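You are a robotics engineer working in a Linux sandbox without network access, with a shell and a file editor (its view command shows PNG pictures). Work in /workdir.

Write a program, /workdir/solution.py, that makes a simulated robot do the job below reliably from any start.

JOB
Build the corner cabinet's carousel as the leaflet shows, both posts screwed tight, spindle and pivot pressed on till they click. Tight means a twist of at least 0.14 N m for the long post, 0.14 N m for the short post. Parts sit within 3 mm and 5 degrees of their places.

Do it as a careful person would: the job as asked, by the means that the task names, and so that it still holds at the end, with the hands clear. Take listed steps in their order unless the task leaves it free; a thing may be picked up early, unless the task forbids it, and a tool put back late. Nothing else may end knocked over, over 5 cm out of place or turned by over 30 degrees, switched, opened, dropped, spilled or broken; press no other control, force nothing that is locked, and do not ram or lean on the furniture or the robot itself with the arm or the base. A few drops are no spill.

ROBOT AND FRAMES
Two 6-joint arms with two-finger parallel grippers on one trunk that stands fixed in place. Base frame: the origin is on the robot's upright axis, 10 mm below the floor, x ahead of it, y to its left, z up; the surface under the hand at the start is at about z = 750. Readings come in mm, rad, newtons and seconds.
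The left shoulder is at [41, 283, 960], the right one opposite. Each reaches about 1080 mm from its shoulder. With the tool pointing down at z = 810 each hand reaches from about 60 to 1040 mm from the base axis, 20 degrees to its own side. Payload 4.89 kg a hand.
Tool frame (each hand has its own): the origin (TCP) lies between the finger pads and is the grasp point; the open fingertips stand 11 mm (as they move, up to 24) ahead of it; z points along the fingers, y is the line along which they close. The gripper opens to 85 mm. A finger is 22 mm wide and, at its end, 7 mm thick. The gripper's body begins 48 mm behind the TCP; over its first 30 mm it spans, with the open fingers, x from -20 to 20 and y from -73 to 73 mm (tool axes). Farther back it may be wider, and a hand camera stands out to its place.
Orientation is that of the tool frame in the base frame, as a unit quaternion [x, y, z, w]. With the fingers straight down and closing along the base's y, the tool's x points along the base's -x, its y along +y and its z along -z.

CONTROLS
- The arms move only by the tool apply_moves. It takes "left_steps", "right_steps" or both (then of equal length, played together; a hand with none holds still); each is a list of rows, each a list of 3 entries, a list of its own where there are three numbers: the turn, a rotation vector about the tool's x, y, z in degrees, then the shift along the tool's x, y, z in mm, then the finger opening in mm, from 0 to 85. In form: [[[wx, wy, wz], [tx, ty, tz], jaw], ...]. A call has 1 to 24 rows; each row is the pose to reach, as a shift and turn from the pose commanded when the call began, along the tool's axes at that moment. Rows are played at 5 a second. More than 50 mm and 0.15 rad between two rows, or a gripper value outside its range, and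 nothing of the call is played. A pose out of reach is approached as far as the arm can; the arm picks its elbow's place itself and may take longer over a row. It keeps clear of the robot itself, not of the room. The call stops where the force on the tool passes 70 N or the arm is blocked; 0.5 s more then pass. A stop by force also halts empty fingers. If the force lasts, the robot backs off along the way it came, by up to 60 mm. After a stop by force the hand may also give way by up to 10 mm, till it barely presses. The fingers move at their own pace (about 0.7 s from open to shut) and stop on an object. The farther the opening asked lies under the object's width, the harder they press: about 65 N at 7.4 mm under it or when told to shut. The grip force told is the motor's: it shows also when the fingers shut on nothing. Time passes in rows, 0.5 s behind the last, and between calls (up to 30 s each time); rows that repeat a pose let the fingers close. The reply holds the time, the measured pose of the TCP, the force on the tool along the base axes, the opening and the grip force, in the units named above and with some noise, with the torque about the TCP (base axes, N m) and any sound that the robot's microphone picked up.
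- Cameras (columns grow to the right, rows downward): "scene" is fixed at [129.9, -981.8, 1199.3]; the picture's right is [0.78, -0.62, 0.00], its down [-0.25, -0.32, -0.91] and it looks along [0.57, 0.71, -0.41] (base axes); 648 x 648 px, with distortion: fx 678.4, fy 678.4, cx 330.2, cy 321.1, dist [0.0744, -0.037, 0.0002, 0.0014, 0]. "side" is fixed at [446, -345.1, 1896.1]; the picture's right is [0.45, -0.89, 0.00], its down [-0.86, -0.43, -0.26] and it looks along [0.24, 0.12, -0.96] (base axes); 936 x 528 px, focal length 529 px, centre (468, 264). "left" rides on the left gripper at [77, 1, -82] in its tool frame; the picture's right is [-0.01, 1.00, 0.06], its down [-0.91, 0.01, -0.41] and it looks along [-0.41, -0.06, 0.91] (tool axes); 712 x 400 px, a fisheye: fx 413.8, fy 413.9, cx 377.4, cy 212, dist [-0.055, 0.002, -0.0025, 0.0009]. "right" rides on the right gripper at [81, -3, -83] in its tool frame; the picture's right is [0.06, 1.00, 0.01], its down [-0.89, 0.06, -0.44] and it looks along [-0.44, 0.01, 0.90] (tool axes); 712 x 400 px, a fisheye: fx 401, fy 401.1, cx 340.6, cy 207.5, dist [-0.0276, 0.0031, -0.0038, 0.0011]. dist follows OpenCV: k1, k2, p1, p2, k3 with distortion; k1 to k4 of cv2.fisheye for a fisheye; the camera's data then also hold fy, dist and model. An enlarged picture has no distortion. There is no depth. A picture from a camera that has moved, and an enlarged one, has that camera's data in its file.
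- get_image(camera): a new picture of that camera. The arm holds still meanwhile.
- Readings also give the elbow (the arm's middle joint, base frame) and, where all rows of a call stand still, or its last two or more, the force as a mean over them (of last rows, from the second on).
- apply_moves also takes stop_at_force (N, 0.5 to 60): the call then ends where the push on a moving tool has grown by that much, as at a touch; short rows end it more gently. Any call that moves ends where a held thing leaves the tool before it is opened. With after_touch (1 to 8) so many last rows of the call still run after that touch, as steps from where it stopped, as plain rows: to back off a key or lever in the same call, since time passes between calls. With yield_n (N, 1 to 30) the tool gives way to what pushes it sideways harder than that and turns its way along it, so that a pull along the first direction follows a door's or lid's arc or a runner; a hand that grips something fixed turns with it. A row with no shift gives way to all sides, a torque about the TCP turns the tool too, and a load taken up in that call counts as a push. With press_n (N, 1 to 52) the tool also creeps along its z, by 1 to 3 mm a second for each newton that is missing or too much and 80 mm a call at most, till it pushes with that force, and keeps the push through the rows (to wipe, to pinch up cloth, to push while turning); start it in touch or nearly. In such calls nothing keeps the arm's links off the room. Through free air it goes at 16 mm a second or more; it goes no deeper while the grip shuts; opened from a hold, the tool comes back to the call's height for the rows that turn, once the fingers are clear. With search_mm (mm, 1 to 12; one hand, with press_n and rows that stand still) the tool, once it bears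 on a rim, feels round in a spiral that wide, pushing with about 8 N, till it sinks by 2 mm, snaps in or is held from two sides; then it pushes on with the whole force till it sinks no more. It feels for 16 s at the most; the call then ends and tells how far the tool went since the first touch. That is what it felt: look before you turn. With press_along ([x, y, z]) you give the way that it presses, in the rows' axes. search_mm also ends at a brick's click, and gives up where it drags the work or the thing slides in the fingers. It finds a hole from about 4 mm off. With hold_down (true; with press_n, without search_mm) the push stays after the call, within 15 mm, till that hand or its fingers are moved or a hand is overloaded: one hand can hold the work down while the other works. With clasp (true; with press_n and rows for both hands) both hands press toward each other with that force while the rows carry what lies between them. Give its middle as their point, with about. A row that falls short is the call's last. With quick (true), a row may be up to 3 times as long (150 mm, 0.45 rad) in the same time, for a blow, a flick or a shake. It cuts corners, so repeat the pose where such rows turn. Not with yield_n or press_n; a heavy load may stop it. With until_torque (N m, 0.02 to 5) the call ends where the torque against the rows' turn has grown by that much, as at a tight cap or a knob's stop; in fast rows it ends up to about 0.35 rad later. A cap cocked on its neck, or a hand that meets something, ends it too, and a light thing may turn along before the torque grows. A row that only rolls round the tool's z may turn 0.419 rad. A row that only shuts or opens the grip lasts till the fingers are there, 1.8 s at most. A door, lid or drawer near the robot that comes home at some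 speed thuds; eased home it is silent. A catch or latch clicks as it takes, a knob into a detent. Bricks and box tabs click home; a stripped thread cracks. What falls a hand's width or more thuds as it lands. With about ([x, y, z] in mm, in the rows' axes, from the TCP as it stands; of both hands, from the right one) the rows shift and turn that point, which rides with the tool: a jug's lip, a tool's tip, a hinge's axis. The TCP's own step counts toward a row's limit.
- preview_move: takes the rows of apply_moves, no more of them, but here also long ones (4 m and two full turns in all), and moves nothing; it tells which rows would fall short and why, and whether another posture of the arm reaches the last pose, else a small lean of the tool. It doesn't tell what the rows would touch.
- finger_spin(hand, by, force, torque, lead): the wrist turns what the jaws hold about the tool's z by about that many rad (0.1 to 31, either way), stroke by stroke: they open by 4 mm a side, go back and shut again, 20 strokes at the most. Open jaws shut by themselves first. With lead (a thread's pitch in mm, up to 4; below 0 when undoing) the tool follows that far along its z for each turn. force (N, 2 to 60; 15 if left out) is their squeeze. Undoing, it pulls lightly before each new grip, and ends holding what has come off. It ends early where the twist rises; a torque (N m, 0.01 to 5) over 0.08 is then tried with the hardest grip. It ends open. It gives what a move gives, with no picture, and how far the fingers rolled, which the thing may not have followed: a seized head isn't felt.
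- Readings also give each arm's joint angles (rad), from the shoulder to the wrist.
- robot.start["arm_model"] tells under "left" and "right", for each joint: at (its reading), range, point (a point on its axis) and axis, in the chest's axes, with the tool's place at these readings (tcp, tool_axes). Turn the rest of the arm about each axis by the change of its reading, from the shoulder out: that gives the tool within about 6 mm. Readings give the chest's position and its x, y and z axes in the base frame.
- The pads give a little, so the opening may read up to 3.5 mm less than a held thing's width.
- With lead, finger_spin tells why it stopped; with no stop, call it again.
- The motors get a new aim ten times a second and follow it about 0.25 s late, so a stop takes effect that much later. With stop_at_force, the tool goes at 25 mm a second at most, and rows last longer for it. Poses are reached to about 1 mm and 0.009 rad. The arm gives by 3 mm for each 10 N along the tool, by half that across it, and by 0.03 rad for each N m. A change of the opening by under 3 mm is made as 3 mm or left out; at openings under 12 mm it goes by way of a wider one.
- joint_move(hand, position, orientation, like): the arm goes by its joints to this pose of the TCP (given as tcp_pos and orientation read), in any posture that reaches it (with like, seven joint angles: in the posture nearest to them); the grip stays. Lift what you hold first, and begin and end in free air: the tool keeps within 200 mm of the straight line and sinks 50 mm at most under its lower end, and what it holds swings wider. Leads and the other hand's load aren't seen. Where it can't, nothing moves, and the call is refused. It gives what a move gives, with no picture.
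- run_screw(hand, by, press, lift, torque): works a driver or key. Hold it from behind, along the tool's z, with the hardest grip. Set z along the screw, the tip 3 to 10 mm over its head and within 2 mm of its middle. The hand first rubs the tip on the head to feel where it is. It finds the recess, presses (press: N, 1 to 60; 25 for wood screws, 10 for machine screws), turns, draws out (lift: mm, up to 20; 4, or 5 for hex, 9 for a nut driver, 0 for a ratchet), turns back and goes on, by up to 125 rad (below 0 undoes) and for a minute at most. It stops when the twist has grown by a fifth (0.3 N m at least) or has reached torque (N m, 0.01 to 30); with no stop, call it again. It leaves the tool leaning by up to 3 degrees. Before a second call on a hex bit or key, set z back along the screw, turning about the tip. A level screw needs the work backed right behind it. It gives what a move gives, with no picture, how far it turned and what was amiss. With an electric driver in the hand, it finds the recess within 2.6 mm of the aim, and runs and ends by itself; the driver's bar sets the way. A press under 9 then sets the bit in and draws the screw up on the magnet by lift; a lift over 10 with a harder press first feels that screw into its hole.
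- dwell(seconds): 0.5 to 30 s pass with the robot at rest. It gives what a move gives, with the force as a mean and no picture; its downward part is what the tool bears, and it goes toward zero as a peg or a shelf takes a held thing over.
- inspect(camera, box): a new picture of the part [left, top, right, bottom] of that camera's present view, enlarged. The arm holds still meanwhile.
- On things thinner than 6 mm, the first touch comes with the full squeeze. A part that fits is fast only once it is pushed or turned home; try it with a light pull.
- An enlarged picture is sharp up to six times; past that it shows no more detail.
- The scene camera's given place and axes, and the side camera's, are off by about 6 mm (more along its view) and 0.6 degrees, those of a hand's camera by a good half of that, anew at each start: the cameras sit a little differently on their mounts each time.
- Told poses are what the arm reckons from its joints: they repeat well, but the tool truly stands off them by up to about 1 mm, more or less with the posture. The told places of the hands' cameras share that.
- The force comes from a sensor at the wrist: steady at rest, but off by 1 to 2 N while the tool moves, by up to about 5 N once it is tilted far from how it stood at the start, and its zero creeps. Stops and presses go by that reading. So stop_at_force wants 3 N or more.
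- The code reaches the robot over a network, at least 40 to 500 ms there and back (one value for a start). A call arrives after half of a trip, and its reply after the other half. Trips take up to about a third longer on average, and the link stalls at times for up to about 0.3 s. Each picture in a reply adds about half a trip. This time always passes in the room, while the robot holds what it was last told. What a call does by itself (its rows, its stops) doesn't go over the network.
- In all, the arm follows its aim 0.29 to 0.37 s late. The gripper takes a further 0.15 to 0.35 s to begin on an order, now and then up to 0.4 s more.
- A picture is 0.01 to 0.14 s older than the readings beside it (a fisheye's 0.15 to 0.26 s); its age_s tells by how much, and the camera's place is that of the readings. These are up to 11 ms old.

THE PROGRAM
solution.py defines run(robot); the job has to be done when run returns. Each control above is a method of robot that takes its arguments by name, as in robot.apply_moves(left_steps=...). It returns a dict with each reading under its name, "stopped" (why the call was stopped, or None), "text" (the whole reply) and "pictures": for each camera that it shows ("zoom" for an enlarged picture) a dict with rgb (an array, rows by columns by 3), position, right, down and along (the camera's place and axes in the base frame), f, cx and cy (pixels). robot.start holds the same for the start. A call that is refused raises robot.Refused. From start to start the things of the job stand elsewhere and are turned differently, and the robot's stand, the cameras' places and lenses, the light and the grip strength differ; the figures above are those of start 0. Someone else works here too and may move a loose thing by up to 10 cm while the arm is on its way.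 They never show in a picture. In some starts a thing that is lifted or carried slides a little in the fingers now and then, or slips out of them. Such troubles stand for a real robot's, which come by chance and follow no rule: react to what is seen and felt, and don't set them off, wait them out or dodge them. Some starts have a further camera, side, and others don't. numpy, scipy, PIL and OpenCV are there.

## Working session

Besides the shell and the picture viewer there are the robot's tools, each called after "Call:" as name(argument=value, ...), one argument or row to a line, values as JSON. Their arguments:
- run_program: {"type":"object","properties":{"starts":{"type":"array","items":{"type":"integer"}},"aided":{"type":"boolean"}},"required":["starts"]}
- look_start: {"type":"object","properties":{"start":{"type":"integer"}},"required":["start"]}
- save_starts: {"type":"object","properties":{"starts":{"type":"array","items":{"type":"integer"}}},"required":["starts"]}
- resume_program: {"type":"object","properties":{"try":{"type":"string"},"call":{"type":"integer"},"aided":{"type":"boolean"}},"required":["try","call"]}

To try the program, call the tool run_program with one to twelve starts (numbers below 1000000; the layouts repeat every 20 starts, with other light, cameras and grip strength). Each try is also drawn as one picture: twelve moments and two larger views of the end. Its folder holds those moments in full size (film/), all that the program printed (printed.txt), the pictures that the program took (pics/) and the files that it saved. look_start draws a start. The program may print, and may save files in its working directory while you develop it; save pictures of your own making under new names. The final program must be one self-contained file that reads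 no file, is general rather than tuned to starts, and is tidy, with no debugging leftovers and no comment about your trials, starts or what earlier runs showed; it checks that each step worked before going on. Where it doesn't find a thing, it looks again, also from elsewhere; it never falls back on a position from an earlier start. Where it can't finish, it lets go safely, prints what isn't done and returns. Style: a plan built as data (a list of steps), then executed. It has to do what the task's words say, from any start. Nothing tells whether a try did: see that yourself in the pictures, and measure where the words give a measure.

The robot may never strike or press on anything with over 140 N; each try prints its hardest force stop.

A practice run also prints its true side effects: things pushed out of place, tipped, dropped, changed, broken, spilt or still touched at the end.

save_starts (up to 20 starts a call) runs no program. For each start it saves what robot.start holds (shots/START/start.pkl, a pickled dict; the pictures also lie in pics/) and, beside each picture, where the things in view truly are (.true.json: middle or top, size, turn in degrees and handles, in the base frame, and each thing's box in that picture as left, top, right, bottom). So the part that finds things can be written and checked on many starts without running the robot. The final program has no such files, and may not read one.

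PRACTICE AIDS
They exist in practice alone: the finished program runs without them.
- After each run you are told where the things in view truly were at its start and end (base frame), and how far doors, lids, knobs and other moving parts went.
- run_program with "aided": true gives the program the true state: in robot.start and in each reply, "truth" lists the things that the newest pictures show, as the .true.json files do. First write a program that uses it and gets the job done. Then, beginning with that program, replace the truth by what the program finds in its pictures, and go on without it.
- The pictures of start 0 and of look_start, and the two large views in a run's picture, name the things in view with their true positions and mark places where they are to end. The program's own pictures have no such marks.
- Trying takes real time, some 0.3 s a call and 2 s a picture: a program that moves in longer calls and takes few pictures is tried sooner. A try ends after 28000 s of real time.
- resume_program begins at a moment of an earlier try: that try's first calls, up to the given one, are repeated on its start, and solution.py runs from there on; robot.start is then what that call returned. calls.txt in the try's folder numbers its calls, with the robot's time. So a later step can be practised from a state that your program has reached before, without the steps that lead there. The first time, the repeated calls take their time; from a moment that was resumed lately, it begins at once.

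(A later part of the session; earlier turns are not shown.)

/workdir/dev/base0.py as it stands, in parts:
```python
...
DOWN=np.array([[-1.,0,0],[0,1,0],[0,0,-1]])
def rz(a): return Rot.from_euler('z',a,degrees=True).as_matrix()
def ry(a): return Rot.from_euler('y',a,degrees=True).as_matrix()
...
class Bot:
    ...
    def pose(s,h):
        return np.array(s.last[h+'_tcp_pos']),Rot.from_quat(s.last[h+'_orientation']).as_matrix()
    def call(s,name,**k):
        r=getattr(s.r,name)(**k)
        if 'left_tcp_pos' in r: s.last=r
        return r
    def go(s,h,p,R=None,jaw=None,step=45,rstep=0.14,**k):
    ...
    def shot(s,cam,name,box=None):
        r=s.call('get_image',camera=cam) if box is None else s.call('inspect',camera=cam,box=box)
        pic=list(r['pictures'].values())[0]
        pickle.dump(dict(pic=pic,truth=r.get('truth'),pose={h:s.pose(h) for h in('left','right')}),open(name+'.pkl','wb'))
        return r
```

View /workdir/pics/a.png

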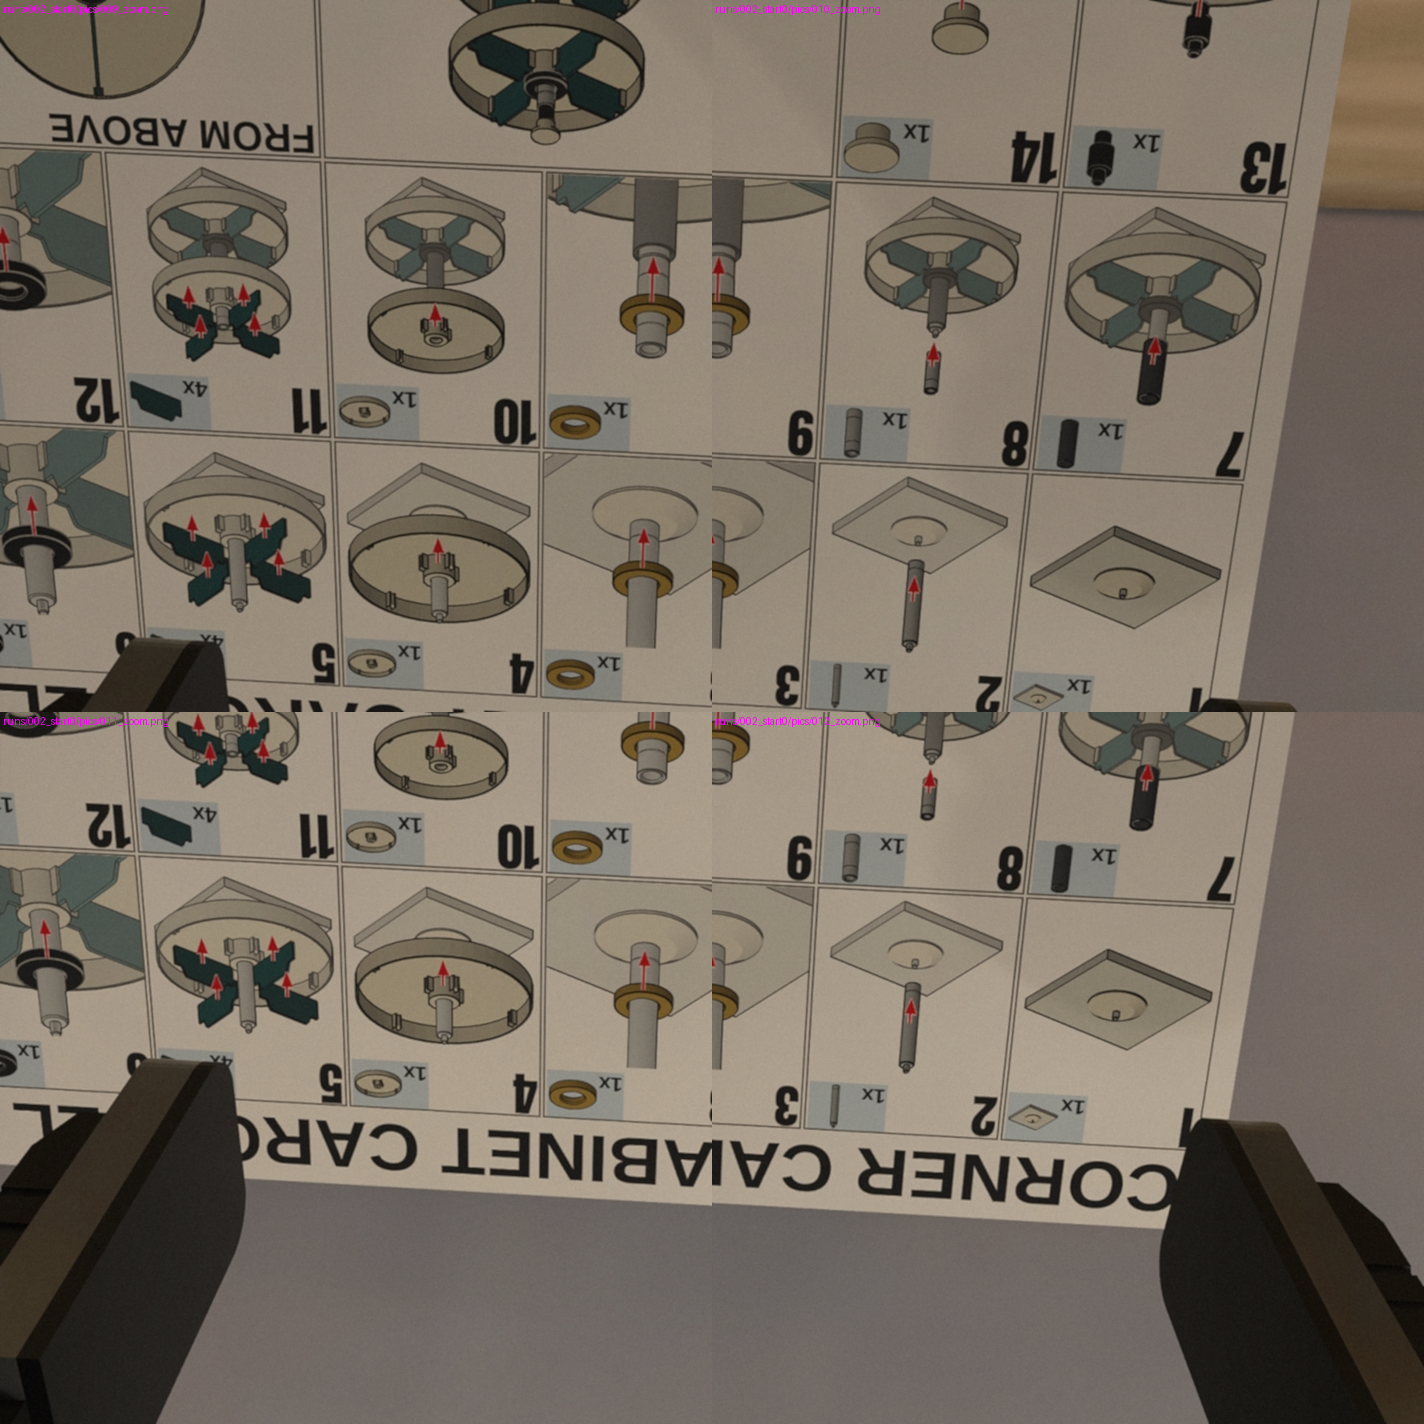

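View /workdir/pics/b.png

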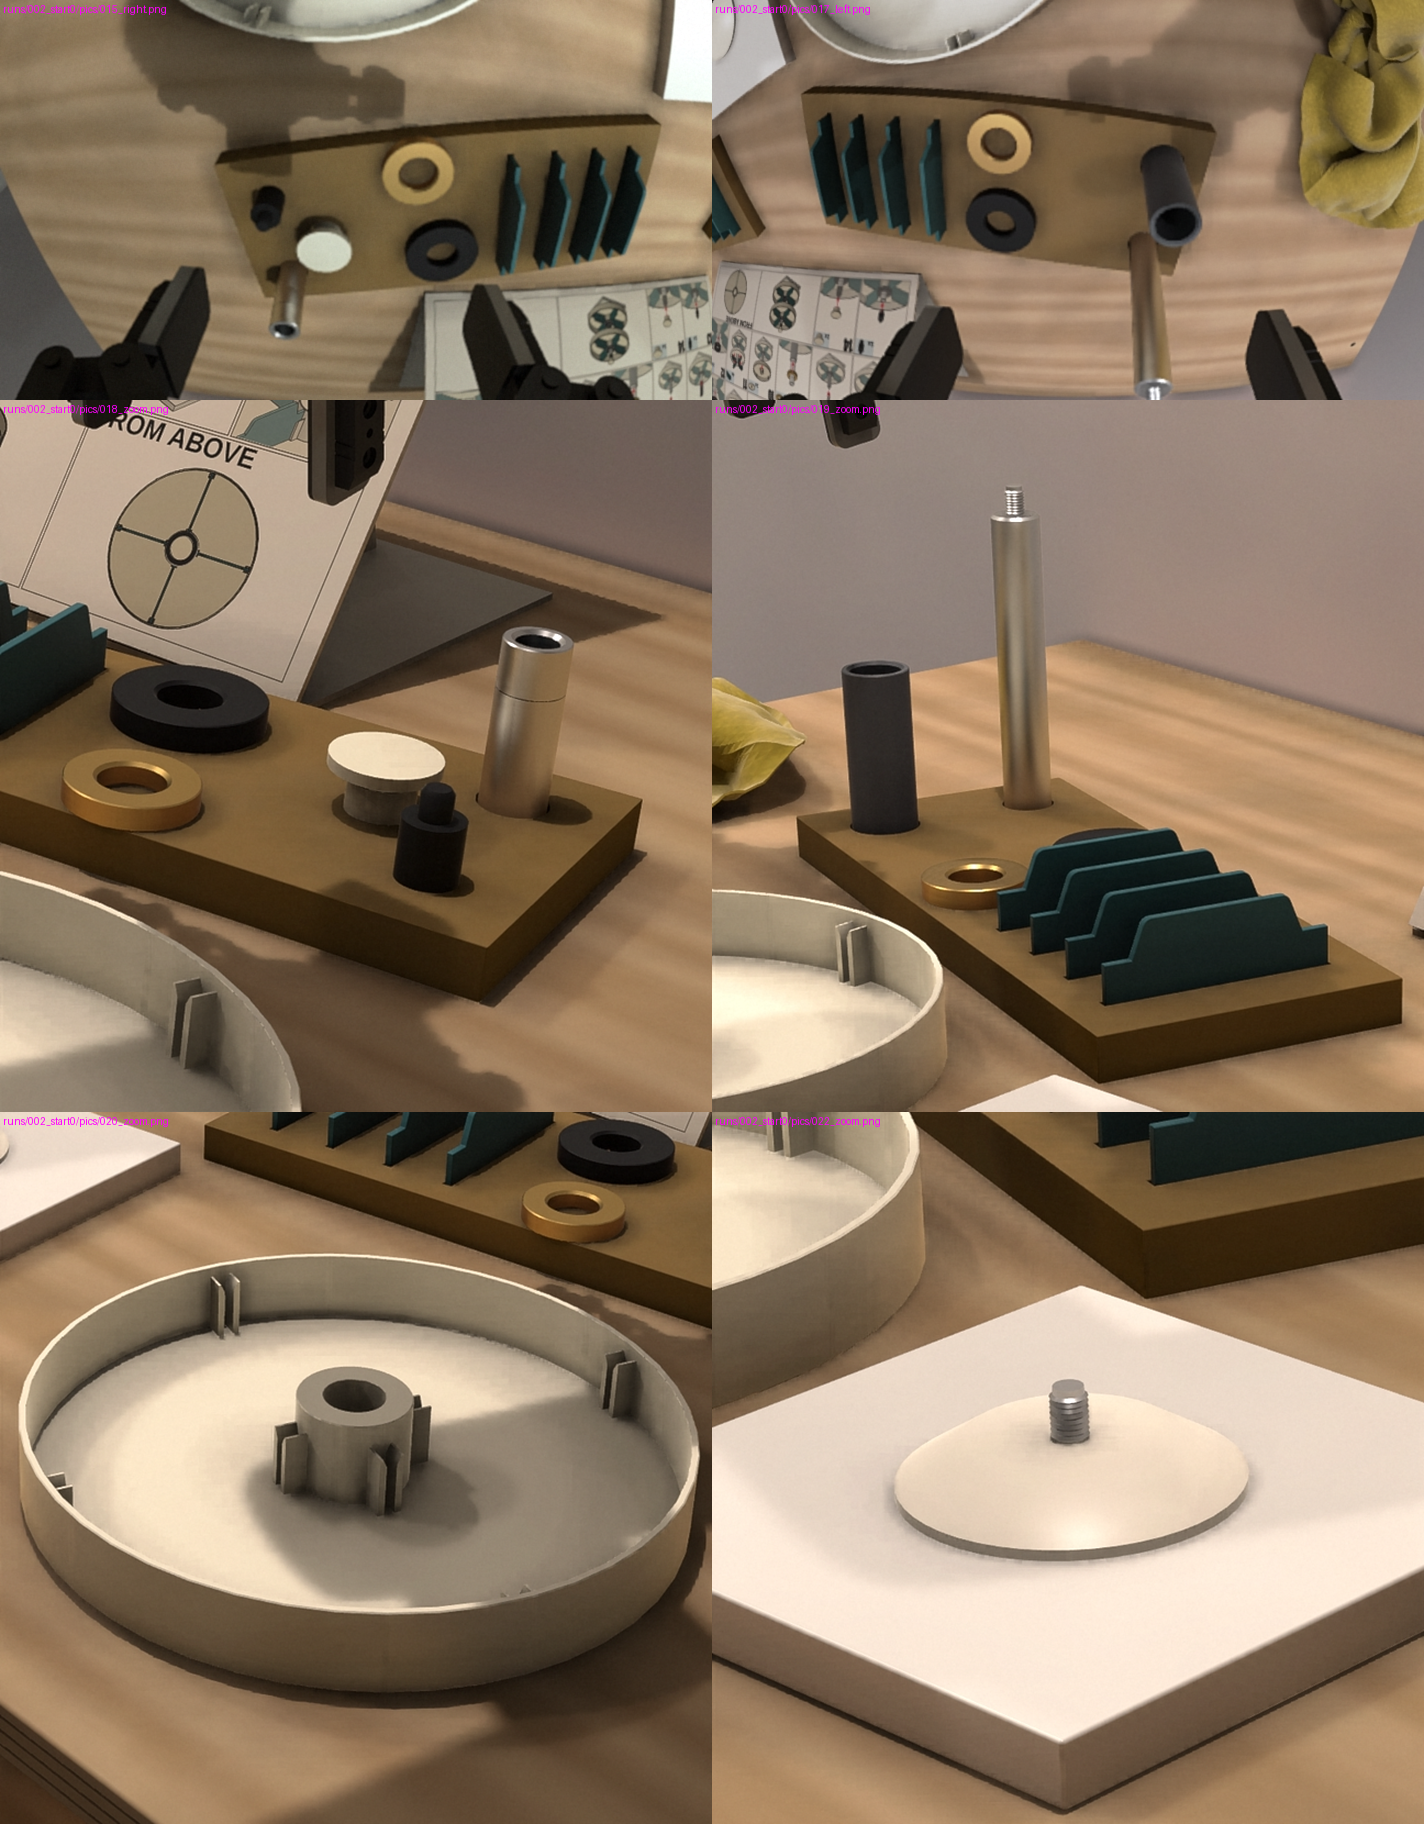

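```bash
cd /workdir; cat >> dev/base0.py <<'E'
def fish_project(pic,dirs):
    d=np.atleast_2d(dirs); r=np.hypot(d[:,0],d[:,1]); th=np.arctan2(r,d[:,2]); k=pic['dist']
    td=th*(1+k[0]*th**2+k[1]*th**4+k[2]*th**6+k[3]*th**8)
    return np.c_[pic['cx']+pic['f']*td*d[:,0]/np.maximum(r,1e-9),pic['cy']+pic['fy']*td*d[:,1]/np.maximum(r,1e-9)]
def mount(b,h):
    st=b.r.start; pic=st['pictures'][h]; R=Rot.from_quat(st[h+'_orientation']).as_matrix()
    return R.T@(pic['position']-np.array(st[h+'_tcp_pos'])),R.T@np.c_[pic['right'],pic['down'],pic['along']]
def zoom(b,h,name,P,rad):
    p,R=b.pose(h); t,M=mount(b,h); d=(R@M).T@(np.array(P,float)-p-R@t)
    pic=b.r.start['pictures'][h]; u,v=fish_project(pic,d)[0]; r=pic['f']*np.arctan(rad/np.linalg.norm(d))
    box=[max(0,u-r),max(0,v-r),min(712,u+r),min(400,v+r)]
    try: return b.shot(h,name,[int(x) for x in box])
    except b.r.Refused as e: print('refused',name,box,e)
def view(b,h,P,yaw,tilt,dist,off=(0,0)):
    R=rz(yaw)@ry(-tilt)@DOWN; t,M=mount(b,h)
    d=np.array([off[0],off[1],1.]); d/=np.linalg.norm(d)
    p=np.array(P)-R@M@d*dist-R@t
    b.go(h,p,R)
E
cat > dev/e2.py <<'E'
def run(robot):
    b=Bot(robot)
    h='right'
    p0,R0=b.pose(h); pc=p0.copy(); Rc=R0.copy()
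    for d in [[0,0,0],[1,0,0],[1,0,0],[-1,0,0],[-1,0,0],[0,.3,0],[0,.3,0],[0,.3,0],[0,-.3,0],[0,-.3,0],[0,-.3,0],[0,0,20],[0,0,20],[0,0,0],[0,0,-20],[0,0,-20],[40,0,0],[40,0,0],[-40,0,0],[-40,0,0],[0,40,0],[0,40,0],[0,0,0],[0,0,20],[0,0,-20],[0,-40,0],[0,-40,0],[0,0,0]]:
        r=b.call('apply_moves',right_steps=[[[0,0,0],d,85]]); pc=pc+Rc@np.array(d,float)
        p,R=b.pose(h); print(d,np.round(p-pc,2),np.round(np.degrees(Rot.from_matrix(R@Rc.T).as_rotvec()),2),r['t'])
    r=b.call('dwell',seconds=2); print(r['text'])
    print(robot.preview_move(right_steps=[[[0,0,0],[-600,0,200],85]]))
    b.go('left',[500,450,1080])
    P=[626,-502,787]
    for i,(yaw,tilt,dist,off) in enumerate([(0,0,380,(0,0)),(0,0,200,(0,0)),(0,30,220,(0,0)),(0,-25,250,(0,0)),(80,0,200,(0,0)),(80,0,380,(.2,0)),(160,0,380,(0,0)),(160,0,200,(0,0)),(-80,0,200,(0,0)),(-80,0,380,(-.2,0)),(-80,30,250,(0,0))]):
        if i==8: b.go(h,b.pose(h)[0],DOWN)
        view(b,h,P,yaw,tilt,dist,off); zoom(b,h,f'shelf{i}',P,150); zoom(b,h,f'hub{i}',P,40)
    P=[647,-164,785]
    for i,(yaw,tilt,dist) in enumerate([(0,0,180),(80,0,180),(80,35,200),(0,35,200),(0,-25,200)]):
        view(b,h,P,yaw,tilt,dist); zoom(b,h,f'stud{i}',P,55)
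    P=[897,-512,795]
    for i,(yaw,tilt,dist) in enumerate([(0,0,230),(-50,10,230),(50,10,230),(0,30,250),(70,35,260)]):
        view(b,h,P,yaw,tilt,dist); zoom(b,h,f'small{i}',P,65)
    P=[870,-390,780]
    for i,(yaw,tilt,dist) in enumerate([(0,0,260),(-50,10,260),(70,20,300)]):
        view(b,h,P,yaw,tilt,dist); zoom(b,h,f'rings{i}',P,80)
    b.go('right',[550,-350,1080],DOWN)
    h='left';P=[865,255,850]
    for i,(yaw,tilt,dist) in enumerate([(0,10,300),(-50,20,300),(50,20,300),(30,45,330)]):
        view(b,h,P,yaw,tilt,dist); zoom(b,h,f'long{i}',P,110)
    b.go('left',[550,100,1050],rz(-90)@ry(-65)@DOWN)
    b.go('right',[550,-250,950],DOWN)
    zoom(b,'left','hand0',[550,-250,1060],170)
    b.go('right',[550,-250,950],rz(-90)@DOWN)
    zoom(b,'left','hand1',[550,-250,1060],170)
    b.go('right',[550,-250,950],rz(-90)@DOWN,jaw=20); b.call('dwell',seconds=1)
    zoom(b,'left','hand2',[550,-250,1000],90)
    b.go('right',[550,-250,950],DOWN); 
    zoom(b,'left','hand3',[530,-250,1010],100)
E
cat dev/base0.py dev/e2.py > solution.py
```

```text
(no output)
```

Call:
run_program(
  starts=[0],
  aided=true,
)

```text
start 0: the program ran to its end; ended at 152 s after 110 calls; force stops 0; side effects: none; picture: runs/003_start0/film.png
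truly, at the start (base frame, mm): carousel base middle [647.0, -164.0, 771.0], turned 101.0 degrees; thrust bearing middle [809.0, 144.0, 775.0], turned 42.0 degrees; carousel shelf middle [611.0, 96.0, 769.0], turned -79.0 degrees; shelf divider middle [825.0, -18.0, 779.0], turned 171.0 degrees; shelf divider middle [831.0, 16.0, 779.0], turned 171.0 degrees; shelf divider middle [836.0, 51.0, 779.0], turned 171.0 degrees; shelf divider middle [841.0, 86.0, 779.0], turned 171.0 degrees; lock ring middle [878.0, 135.0, 776.0], turned 173.0 degrees; spacer sleeve middle [831.0, 262.0, 800.0], turned 54.0 degrees; thrust bearing middle [839.0, -430.0, 775.0], turned 7.0 degrees; carousel shelf middle [626.0, -502.0, 769.0], turned -17.0 degrees; shelf divider middle [851.0, -251.0, 779.0], turned -168.0 degrees; shelf divider middle [858.0, -285.0, 779.0], turned -168.0 degrees; shelf divider middle [866.0, -320.0, 779.0], turned -168.0 degrees; shelf divider middle [873.0, -355.0, 779.0], turned -168.0 degrees; lock ring middle [909.0, -399.0, 776.0], turned 111.0 degrees
truly, at the end (base frame, mm): carousel base middle [647.0, -164.0, 771.0], turned 101.0 degrees; thrust bearing middle [809.0, 144.0, 775.0], turned 42.0 degrees; carousel shelf middle [611.0, 96.0, 769.0], turned -79.0 degrees; shelf divider middle [825.0, -18.0, 779.0], turned 171.0 degrees; shelf divider middle [831.0, 16.0, 779.0], turned 171.0 degrees; shelf divider middle [836.0, 51.0, 779.0], turned 171.0 degrees; shelf divider middle [841.0, 86.0, 779.0], turned 171.0 degrees; lock ring middle [878.0, 135.0, 776.0], turned 173.0 degrees; spacer sleeve middle [831.0, 262.0, 800.0], turned 54.0 degrees; thrust bearing middle [839.0, -430.0, 775.0], turned 7.0 degrees; carousel shelf middle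 [626.0, -502.0, 769.0], turned -17.0 degrees; shelf divider middle [851.0, -251.0, 779.0], turned -168.0 degrees; shelf divider middle [858.0, -285.0, 779.0], turned -168.0 degrees; shelf divider middle [866.0, -320.0, 779.0], turned -168.0 degrees; shelf divider middle [873.0, -355.0, 779.0], turned -168.0 degrees; lock ring middle [909.0, -399.0, 776.0], turned 111.0 degrees
 F [0.1, 0.6, -1.0] T [-0.09, 0.04, 0.0] open 85.3 0.0 None []
right go [ 869.2 -480.3  912.4] err [-0.53  0.97  0.15] [-0.26 -0.27 -0.14] t 98.2 F [0.8, 0.2, 0.1] T [-0.02, 0.1, -0.03] open 85.3 0.1 None []
right go [ 870.6 -544.9  912.4] err [ 0.83 -0.04  0.25] [-0.1  -0.06  0.24] t 102.2 F [0.2, 0.4, -1.0] T [-0.05, 0.03, 0.0] open 85.3 0.2 None []
right go [ 800.6 -513.2  902. ] err [-0.38 -0.24  0.65] [ 0.25  0.09 -0.05] t 104.9 F [-0.4, 0.2, -0.7] T [-0.01, -0.09, -0.04] open 85.3 0.1 None []
right go [ 859.2 -619.7  898. ] err [ 0.82  0.11 -0.44] [-0.13  0.17  0.31] t 108.0 F [-1.2, 1.6, -2.7] T [0.02, -0.19, -0.12] open 85.3 0.0 None []
right go [ 835.6 -391.3  929.9] err [-0.19 -0.6   0.22] [-0.23  0.   -0.34] t 111.3 F [-0.2, 0.5, -1.0] T [-0.09, -0.03, 0.02] open 85.3 0.1 None []
right go [ 830.5 -344.9  921.6] err [ 0.61  0.84 -0.03] [-0.02 -0.24  0.13] t 114.1 F [0.8, -0.2, -0.5] T [0.05, 0.09, -0.02] open 85.3 0.0 None []
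right go [ 833.3 -496.3  936.7] err [ 0.02 -0.55 -0.22] [0.26 0.06 0.18] t 118.4 F [0.0, 1.3, -2.0] T [-0.09, -0.03, -0.01] open 85.3 0.0 None []
right go [ 550 -350 1080] err [-0.7  1.4 -1. ] [ 0.   -0.23 -0.34] t 121.8 F [0.5, 0.8, -1.0] T [-0.12, 0.07, 0.01] open 85.3 0.0 None []
left go [ 787.8  269.  1032.2] err [-0.23 -0.28 -0.06] [0.   0.36 0.  ] t 124.3 F [-0.9, -0.5, -0.3] T [0.05, -0.14, 0.02] open 85.3 0.0 None []
left go [ 806.5  346.4 1016. ] err [0.87 0.07 0.11] [-0.22 -0.38 -0.24] t 127.0 F [-0.4, -0.6, -0.4] T [0.03, -0.09, 0.04] open 85.3 0.0 None []
left go [ 785.1  181.5 1016. ] err [ 0.29  0.16 -0.29] [ 0.13 -0.15  0.11] t 131.2 F [-0.1, -0.9, -0.6] T [0.15, -0.04, 0.04] open 85.3 0.0 None []
left go [687.8 170.7 965.7] err [-0.76 -0.41  0.17] [ 0.01 -0.05 -0.01] t 133.3 F [-0.1, -3.3, -1.1] T [0.39, -0.14, 0.32] open 85.3 0.0 None []
left go [ 550  100 1050] err [ 1.1 -0.5  0.8] [-0.11  0.02  0.18] t 137.9 F [0.5, 0.5, -1.4] T [-0.29, 0.04, -0.08] open 85.3 0.0 None []
right go [ 550 -250  950] err [-0.2 -0.1  0. ] [-0.23  0.34  0.23] t 139.6 F [0.9, -0.1, -0.4] T [0.03, 0.11, 0.01] open 85.3 0.0 None []
right go [ 550 -250  950] err [ 0.1 -0.4 -0.2] [-0.08 -0.24 -0.  ] t 143.3 F [0.4, 0.2, -0.8] T [-0.03, 0.05, 0.01] open 85.3 0.0 None []
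right go [ 550 -250  950] err [ 0.3  0.5 -0.2] [ 0.  0. -0.] t 145.5 F [0.2, 0.2, -0.5] T [-0.03, 0.02, 0.0] open 19.2 0.1 None []
right go [ 550 -250  950] err [ 0.3 -0.5  0. ] [ 0.23  0.11 -0.11] t 151.0 F [0.5, 0.2, -0.2] T [-0.02, 0.08, 0.01] open 20.0 0.1 None []
```

```bash
cd /workdir; ls runs; cut -c1-150 runs/003_start0/printed.txt | grep -v -E "^(left|right)_|chest" | head -48
```

```text
002_start0
003_start0
[0, 0, 0] [ 0.1  0.2 -0.1] [0. 0. 0.] 1.0
[1, 0, 0] [-0.4  0.1 -0. ] [-0.   -0.11 -0.  ] 2.1
[1, 0, 0] [ 0.5 -0.  -0.1] [0. 0. 0.] 3.2
[-1, 0, 0] [-0.5 -0.  -0.1] [0. 0. 0.] 4.3
[-1, 0, 0] [0.2 0.3 0.1] [0. 0. 0.] 5.4
[0, 0.3, 0] [0.1 0.  0.2] [0. 0. 0.] 6.5
[0, 0.3, 0] [ 0.1 -0.3  0.2] [0. 0. 0.] 7.6
[0, 0.3, 0] [-0.1  0.8  0. ] [0. 0. 0.] 8.7
[0, -0.3, 0] [ 0.1 -0.3 -0.1] [0. 0. 0.] 9.8
[0, -0.3, 0] [ 0.1  0.  -0.1] [0. 0. 0.] 10.9
[0, -0.3, 0] [ 0.1  0.3 -0.1] [0. 0. 0.] 12.0
[0, 0, 20] [ 0.04  0.4  -0.  ] [0. 0. 0.] 13.1
[0, 0, 20] [-0.12  0.2  -0.1 ] [0. 0. 0.] 14.2
[0, 0, 0] [-0.02  0.2   0.2 ] [0. 0. 0.] 15.3
[0, 0, -20] [-0.26  0.2  -0.  ] [-0.   -0.11 -0.  ] 16.4
[0, 0, -20] [-0.4  0.3  0. ] [-0.   -0.11 -0.  ] 17.5
[40, 0, 0] [ 0.4  -0.18 -0.08] [-0.   -0.11 -0.  ] 18.6
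[40, 0, 0] [0.4  0.24 0.04] [-0.   -0.23  0.  ] 19.7
[-40, 0, 0] [-0.1   0.12  0.02] [0.   0.11 0.  ] 20.8
[-40, 0, 0] [-0.2  0.5  0.2] [0.   0.11 0.  ] 21.9
[0, 40, 0] [-0.38  0.5   0.2 ] [-0.23 -0.11  0.  ] 23.0
[0, 40, 0] [-0.06 -0.2  -0.8 ] [-0.23  0.    0.  ] 24.1
[0, 0, 0] [-0.06 -0.4  -0.7 ] [0. 0. 0.] 25.2
[0, 0, 20] [-0.12  0.    0.5 ] [0. 0. 0.] 26.2
[0, 0, -20] [ 0.24 -0.1  -0.4 ] [-0.   -0.11 -0.  ] 27.3
[0, -40, 0] [-0.08  0.3   0.3 ] [ 0.11 -0.11 -0.  ] 28.4
[0, -40, 0] [ 0.  -0.2 -0.3] [ 0.11 -0.   -0.  ] 29.5
[0, 0, 0] [-0.1  0.2 -0.4] [0. 0. 0.] 30.6
t: 33.4
{'stopped': None, 'text': 'right hand would fall short: row 1 (row 1: joint 3 at its end (1 is at the shoulder); short by 221.0 mm and 0.0 rad; no cle
left go [ 500  450 1080] err [-0.8  0.5  0.3] [-0.11 -0.11 -0.  ] t 35.8 F [0.2, 0.1, 0.0] T [-0.01, 0.02, 0.0] open 85.3 0.1 None []
right go [ 538.5 -505.  1044.5] err [ 0.31 -0.31  0.12] [ 0.    0.11 -0.11] t 39.2 F [-0.1, 1.0, -0.2] T [-0.14, 0.0, 0.01] open 85.3 0.1 None []
right go [ 618.1 -502.5  883.1] err [0.15 0.36 0.22] [ 0.    0.11 -0.11] t 42.6 F [-0.1, 0.1, -0.3] T [-0.02, -0.02, 0.01] open 85.3 0.1 None []
right go [ 554.5 -502.7  877.4] err [ 0.37 -0.76  0.21] [ 0.22 -0.13  0.06] t 45.2 F [0.6, 0.8, 0.1] T [-0.08, 0.09, -0.1] open 85.3 0.0 None []
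right go [ 658.4 -503.2  927.4] err [-0.68  0.56  0.12] [-0.31 -0.29  0.19] t 48.5 F [0.0, 0.5, -0.5] T [-0.06, 0.04, 0.07] open 85.3 0.1 None []
right go [ 625.1 -509.8  883.1] err [ 0.01 -0.29  0.02] [0.09 0.07 0.18] t 52.5 F [0.6, -0.1, -0.1] T [0.03, 0.09, 0.01] open 85.3 0.1 None []
right go [ 688.2 -594.  1038.9] err [ 0.06 -0.22 -0.2 ] [0.18 0.15 0.02] t 55.4 F [-0.3, 0.3, -0.6] T [-0.04, -0.04, 0.01] open 85.3 0.1 None []
right go [ 709.3 -529.1 1044.5] err [-0.96 -2.48  0.02] [-0.43  0.19 -6.24] t 59.2 F [0.0, 0.2, 0.1] T [-0.03, -0.01, 0.01] open 85.3 0.0 None []
right go [ 633.5 -504.3  883.1] err [ 61.87 -20.44 130.92] [-0.32  0.17 -5.77] t 61.1 F [0.4, 0.3, -0.1] T [-0.04, 0.07, 0.01] open 85.3 0.1 None []
right go [ 695.4 -524.7 1014. ] err [-0.2 -0.2  0.1] [-0.34 -0.11 -0.11] t 66.9 F [0.5, 0.2, -0.2] T [-0.02, 0.07, 0.01] open 85.3 0.0 None []
right go [ 624.2 -494.3  883.1] err [ 0.41  0.25 -0.08] [ 0.01 -0.16 -0.1 ] t 69.8 F [0.0, -0.1, 0.1] T [0.02, 0.01, 0.01] open 85.3 0.0 None []
right go [ 681.  -402.2 1036.8] err [-0.2   0.61  0.08] [0.07 0.09 0.14] t 72.6 F [0.1, 0.2, -0.3] T [-0.02, 0.0, 0.01] open 85.3 0.1 None []
right go [ 608.1 -407.2  894. ] err [ 0.49 -0.55 -0.85] [-0.03  0.03 -0.18] t 76.0 F [0.7, 0.0, 2.2] T [0.16, 0.12, -0.1] open 85.3 0.1 None []
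right go [ 648.  -164.2  863.2] err [-1.4  -0.03 -0.25] [-0.23  0.23  0.46] t 80.1 F [0.2, 0.3, -0.8] T [-0.03, 0.02, 0.0] open 85.3 0.1 None []
right go [ 647.3 -163.   863.2] err [ 0.46  0.15 -0.15] [ 0.07 -0.09 -0.14] t 83.5 F [-0.2, 0.4, -0.2] T [-0.06, -0.03, 0.01] open 85.3 0.1 None []
right go [ 636.8 -224.7  859.2] err [ 0.24 -0.61  0.1 ] [ 0.36 -0.2  -0.26] t 85.8 F [-1.2, 1.6, -2.3] T [0.0, -0.15, -0.07] open 85.3 0.1 None []
right go [ 585.5 -164.5  859.2] err [-0.36 -0.14  0.3 ] [ 0.12 -0.06  0.4 ] t 89.2 F [0.0, 0.7, 0.0] T [-0.07, 0.01, -0.09] open 85.3 0.0 None []
right go [ 680.5 -164.5  875.4] err [-0.39  0.36 -0.3 ] [-0.14  0.18 -0.09] t 92.1 F [0.2, 0.5, -0.2] T [-0.05, 0.04, 0.06] open 85.3 0.0 None []
```

```bash
cd /workdir; cat > pm.py <<'E'
import sys,pickle
from PIL import Image, ImageDraw
# pm.py dir cols width names...
d,cols,w=sys.argv[1],int(sys.argv[2]),int(sys.argv[3])
ims=[Image.fromarray(pickle.load(open(f'{d}/{f}.pkl','rb'))['pic']['rgb']) for f in sys.argv[4:]]
ims=[i.resize((w,int(w*i.size[1]/i.size[0])),Image.LANCZOS) for i in ims]
for i,f in zip(ims,sys.argv[4:]): ImageDraw.Draw(i).text((3,3),f[-36:],fill=(255,0,255))
rows=[ims[i:i+cols] for i in range(0,len(ims),cols)]
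hs=[max(i.size[1] for i in r) for r in rows]
M=Image.new('RGB',(cols*w,sum(hs)))
y=0
for r,h in zip(rows,hs):
    for k,i in enumerate(r): M.paste(i,(k*w,y))
    y+=h
M.save('pics/a.png')
E
grep "fall short" runs/003_start0/printed.txt; python3 pm.py runs/003_start0 3 600 hand0 hand1 hand2 hand3 small0 small3 shelf0 hub1 long3
```

```text
{'stopped': None, 'text': 'right hand would fall short: row 1 (row 1: joint 3 at its end (1 is at the shoulder); short by 221.0 mm and 0.0 rad; no clear posture reaches the last pose from here)', 'right hand would fall short': 'row 1 (row 1: joint 3 at its end (1 is at the shoulder); short by 221.0 mm and 0.0 rad; no clear posture reaches the last pose from here)', 'truth': [{'name': 'carousel base', 'centre': [647.0, -164.0, 771.0], 'size': [186.0, 186.0, 43.0], 'yaw': 101.0, 'tilt': 0, 'foot_top_z': [750.0, 793.0]}, {'name': 'thrust bearing', 'centre': [809.0, 144.0, 775.0], 'size': [48.0, 48.0, 9.0], 'yaw': 42.0, 'tilt': 0, 'foot_top_z': [770.0, 780.0]}, {'name': 'carousel shelf', 'centre': [611.0, 96.0, 769.0], 'size': [261.0, 261.0, 37.0], 'yaw': -79.0, 'tilt': 0, 'foot_top_z': [750.0, 787.0]}, {'name': 'shelf divider', 'centre': [825.0, -18.0, 779.0], 'size': [103.0, 4.0, 50.0], 'yaw': 171.0, 'tilt': 0, 'foot_top_z': [754.0, 804.0]}, {'name': 'shelf divider', 'centre': [831.0, 16.0, 779.0], 'size': [103.0, 4.0, 50.0], 'yaw': 171.0, 'tilt': 0, 'foot_top_z': [754.0, 804.0]}, {'name': 'shelf divider', 'centre': [836.0, 51.0, 779.0], 'size': [103.0, 4.0, 50.0], 'yaw': 171.0, 'tilt': 0, 'foot_top_z': [754.0, 804.0]}, {'name': 'shelf divider', 'centre': [841.0, 86.0, 779.0], 'size': [103.0, 4.0, 50.0], 'yaw': 171.0, 'tilt': 0, 'foot_top_z': [754.0, 804.0]}, {'name': 'lock ring', 'centre': [878.0, 135.0, 776.0], 'size': [58.0, 58.0, 11.0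], 'yaw': 173.0, 'tilt': 0, 'foot_top_z': [770.0, 782.0]}, {'name': 'spacer sleeve', 'centre': [831.0, 262.0, 800.0], 'size': [32.0, 32.0, 93.0], 'yaw': 54.0, 'tilt': 0, 'foot_top_z': [754.0, 847.0]}, {'name': 'thrust bearing', 'centre': [839.0, -430.0, 775.0], 'size': [48.0, 48.0, 9.0], 'yaw': 7.0, 'tilt': 0, 'foot_top_z': [770.0, 780.0]}, {'name': 'carousel shelf', 'centre': [626.0, -502.0, 769.0], 'size': [261.0, 261.0, 37.0], 'yaw': -17.0, 'tilt': 0, 'foot_top_z': [750.0, 787.0]}, {'name': 'shelf divider', 'centre': [851.0, -251.0, 779.0], 'size': [103.0, 4.0, 50.0], 'yaw': -168.0, 'tilt': 0, 'foot_top_z': [754.0, 804.0]}, {'name': 'shelf divider', 'centre': [858.0, -285.0, 779.0], 'size': [103.0, 4.0, 50.0], 'yaw': -168.0, 'tilt': 0, 'foot_top_z': [754.0, 804.0]}, {'name': 'shelf divider', 'centre': [866.0, -320.0, 779.0], 'size': [103.0, 4.0, 50.0], 'yaw': -168.0, 'tilt': 0, 'foot_top_z': [754.0, 804.0]}, {'name': 'shelf divider', 'centre': [873.0, -355.0, 779.0], 'size': [103.0, 4.0, 50.0], 'yaw': -168.0, 'tilt': 0, 'foot_top_z': [754.0, 804.0]}, {'name': 'lock ring', 'centre': [909.0, -399.0, 776.0], 'size': [58.0, 58.0, 11.0], 'yaw': 111.0, 'tilt': 0, 'foot_top_z': [770.0, 782.0]}], 'pictures': {}}
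```

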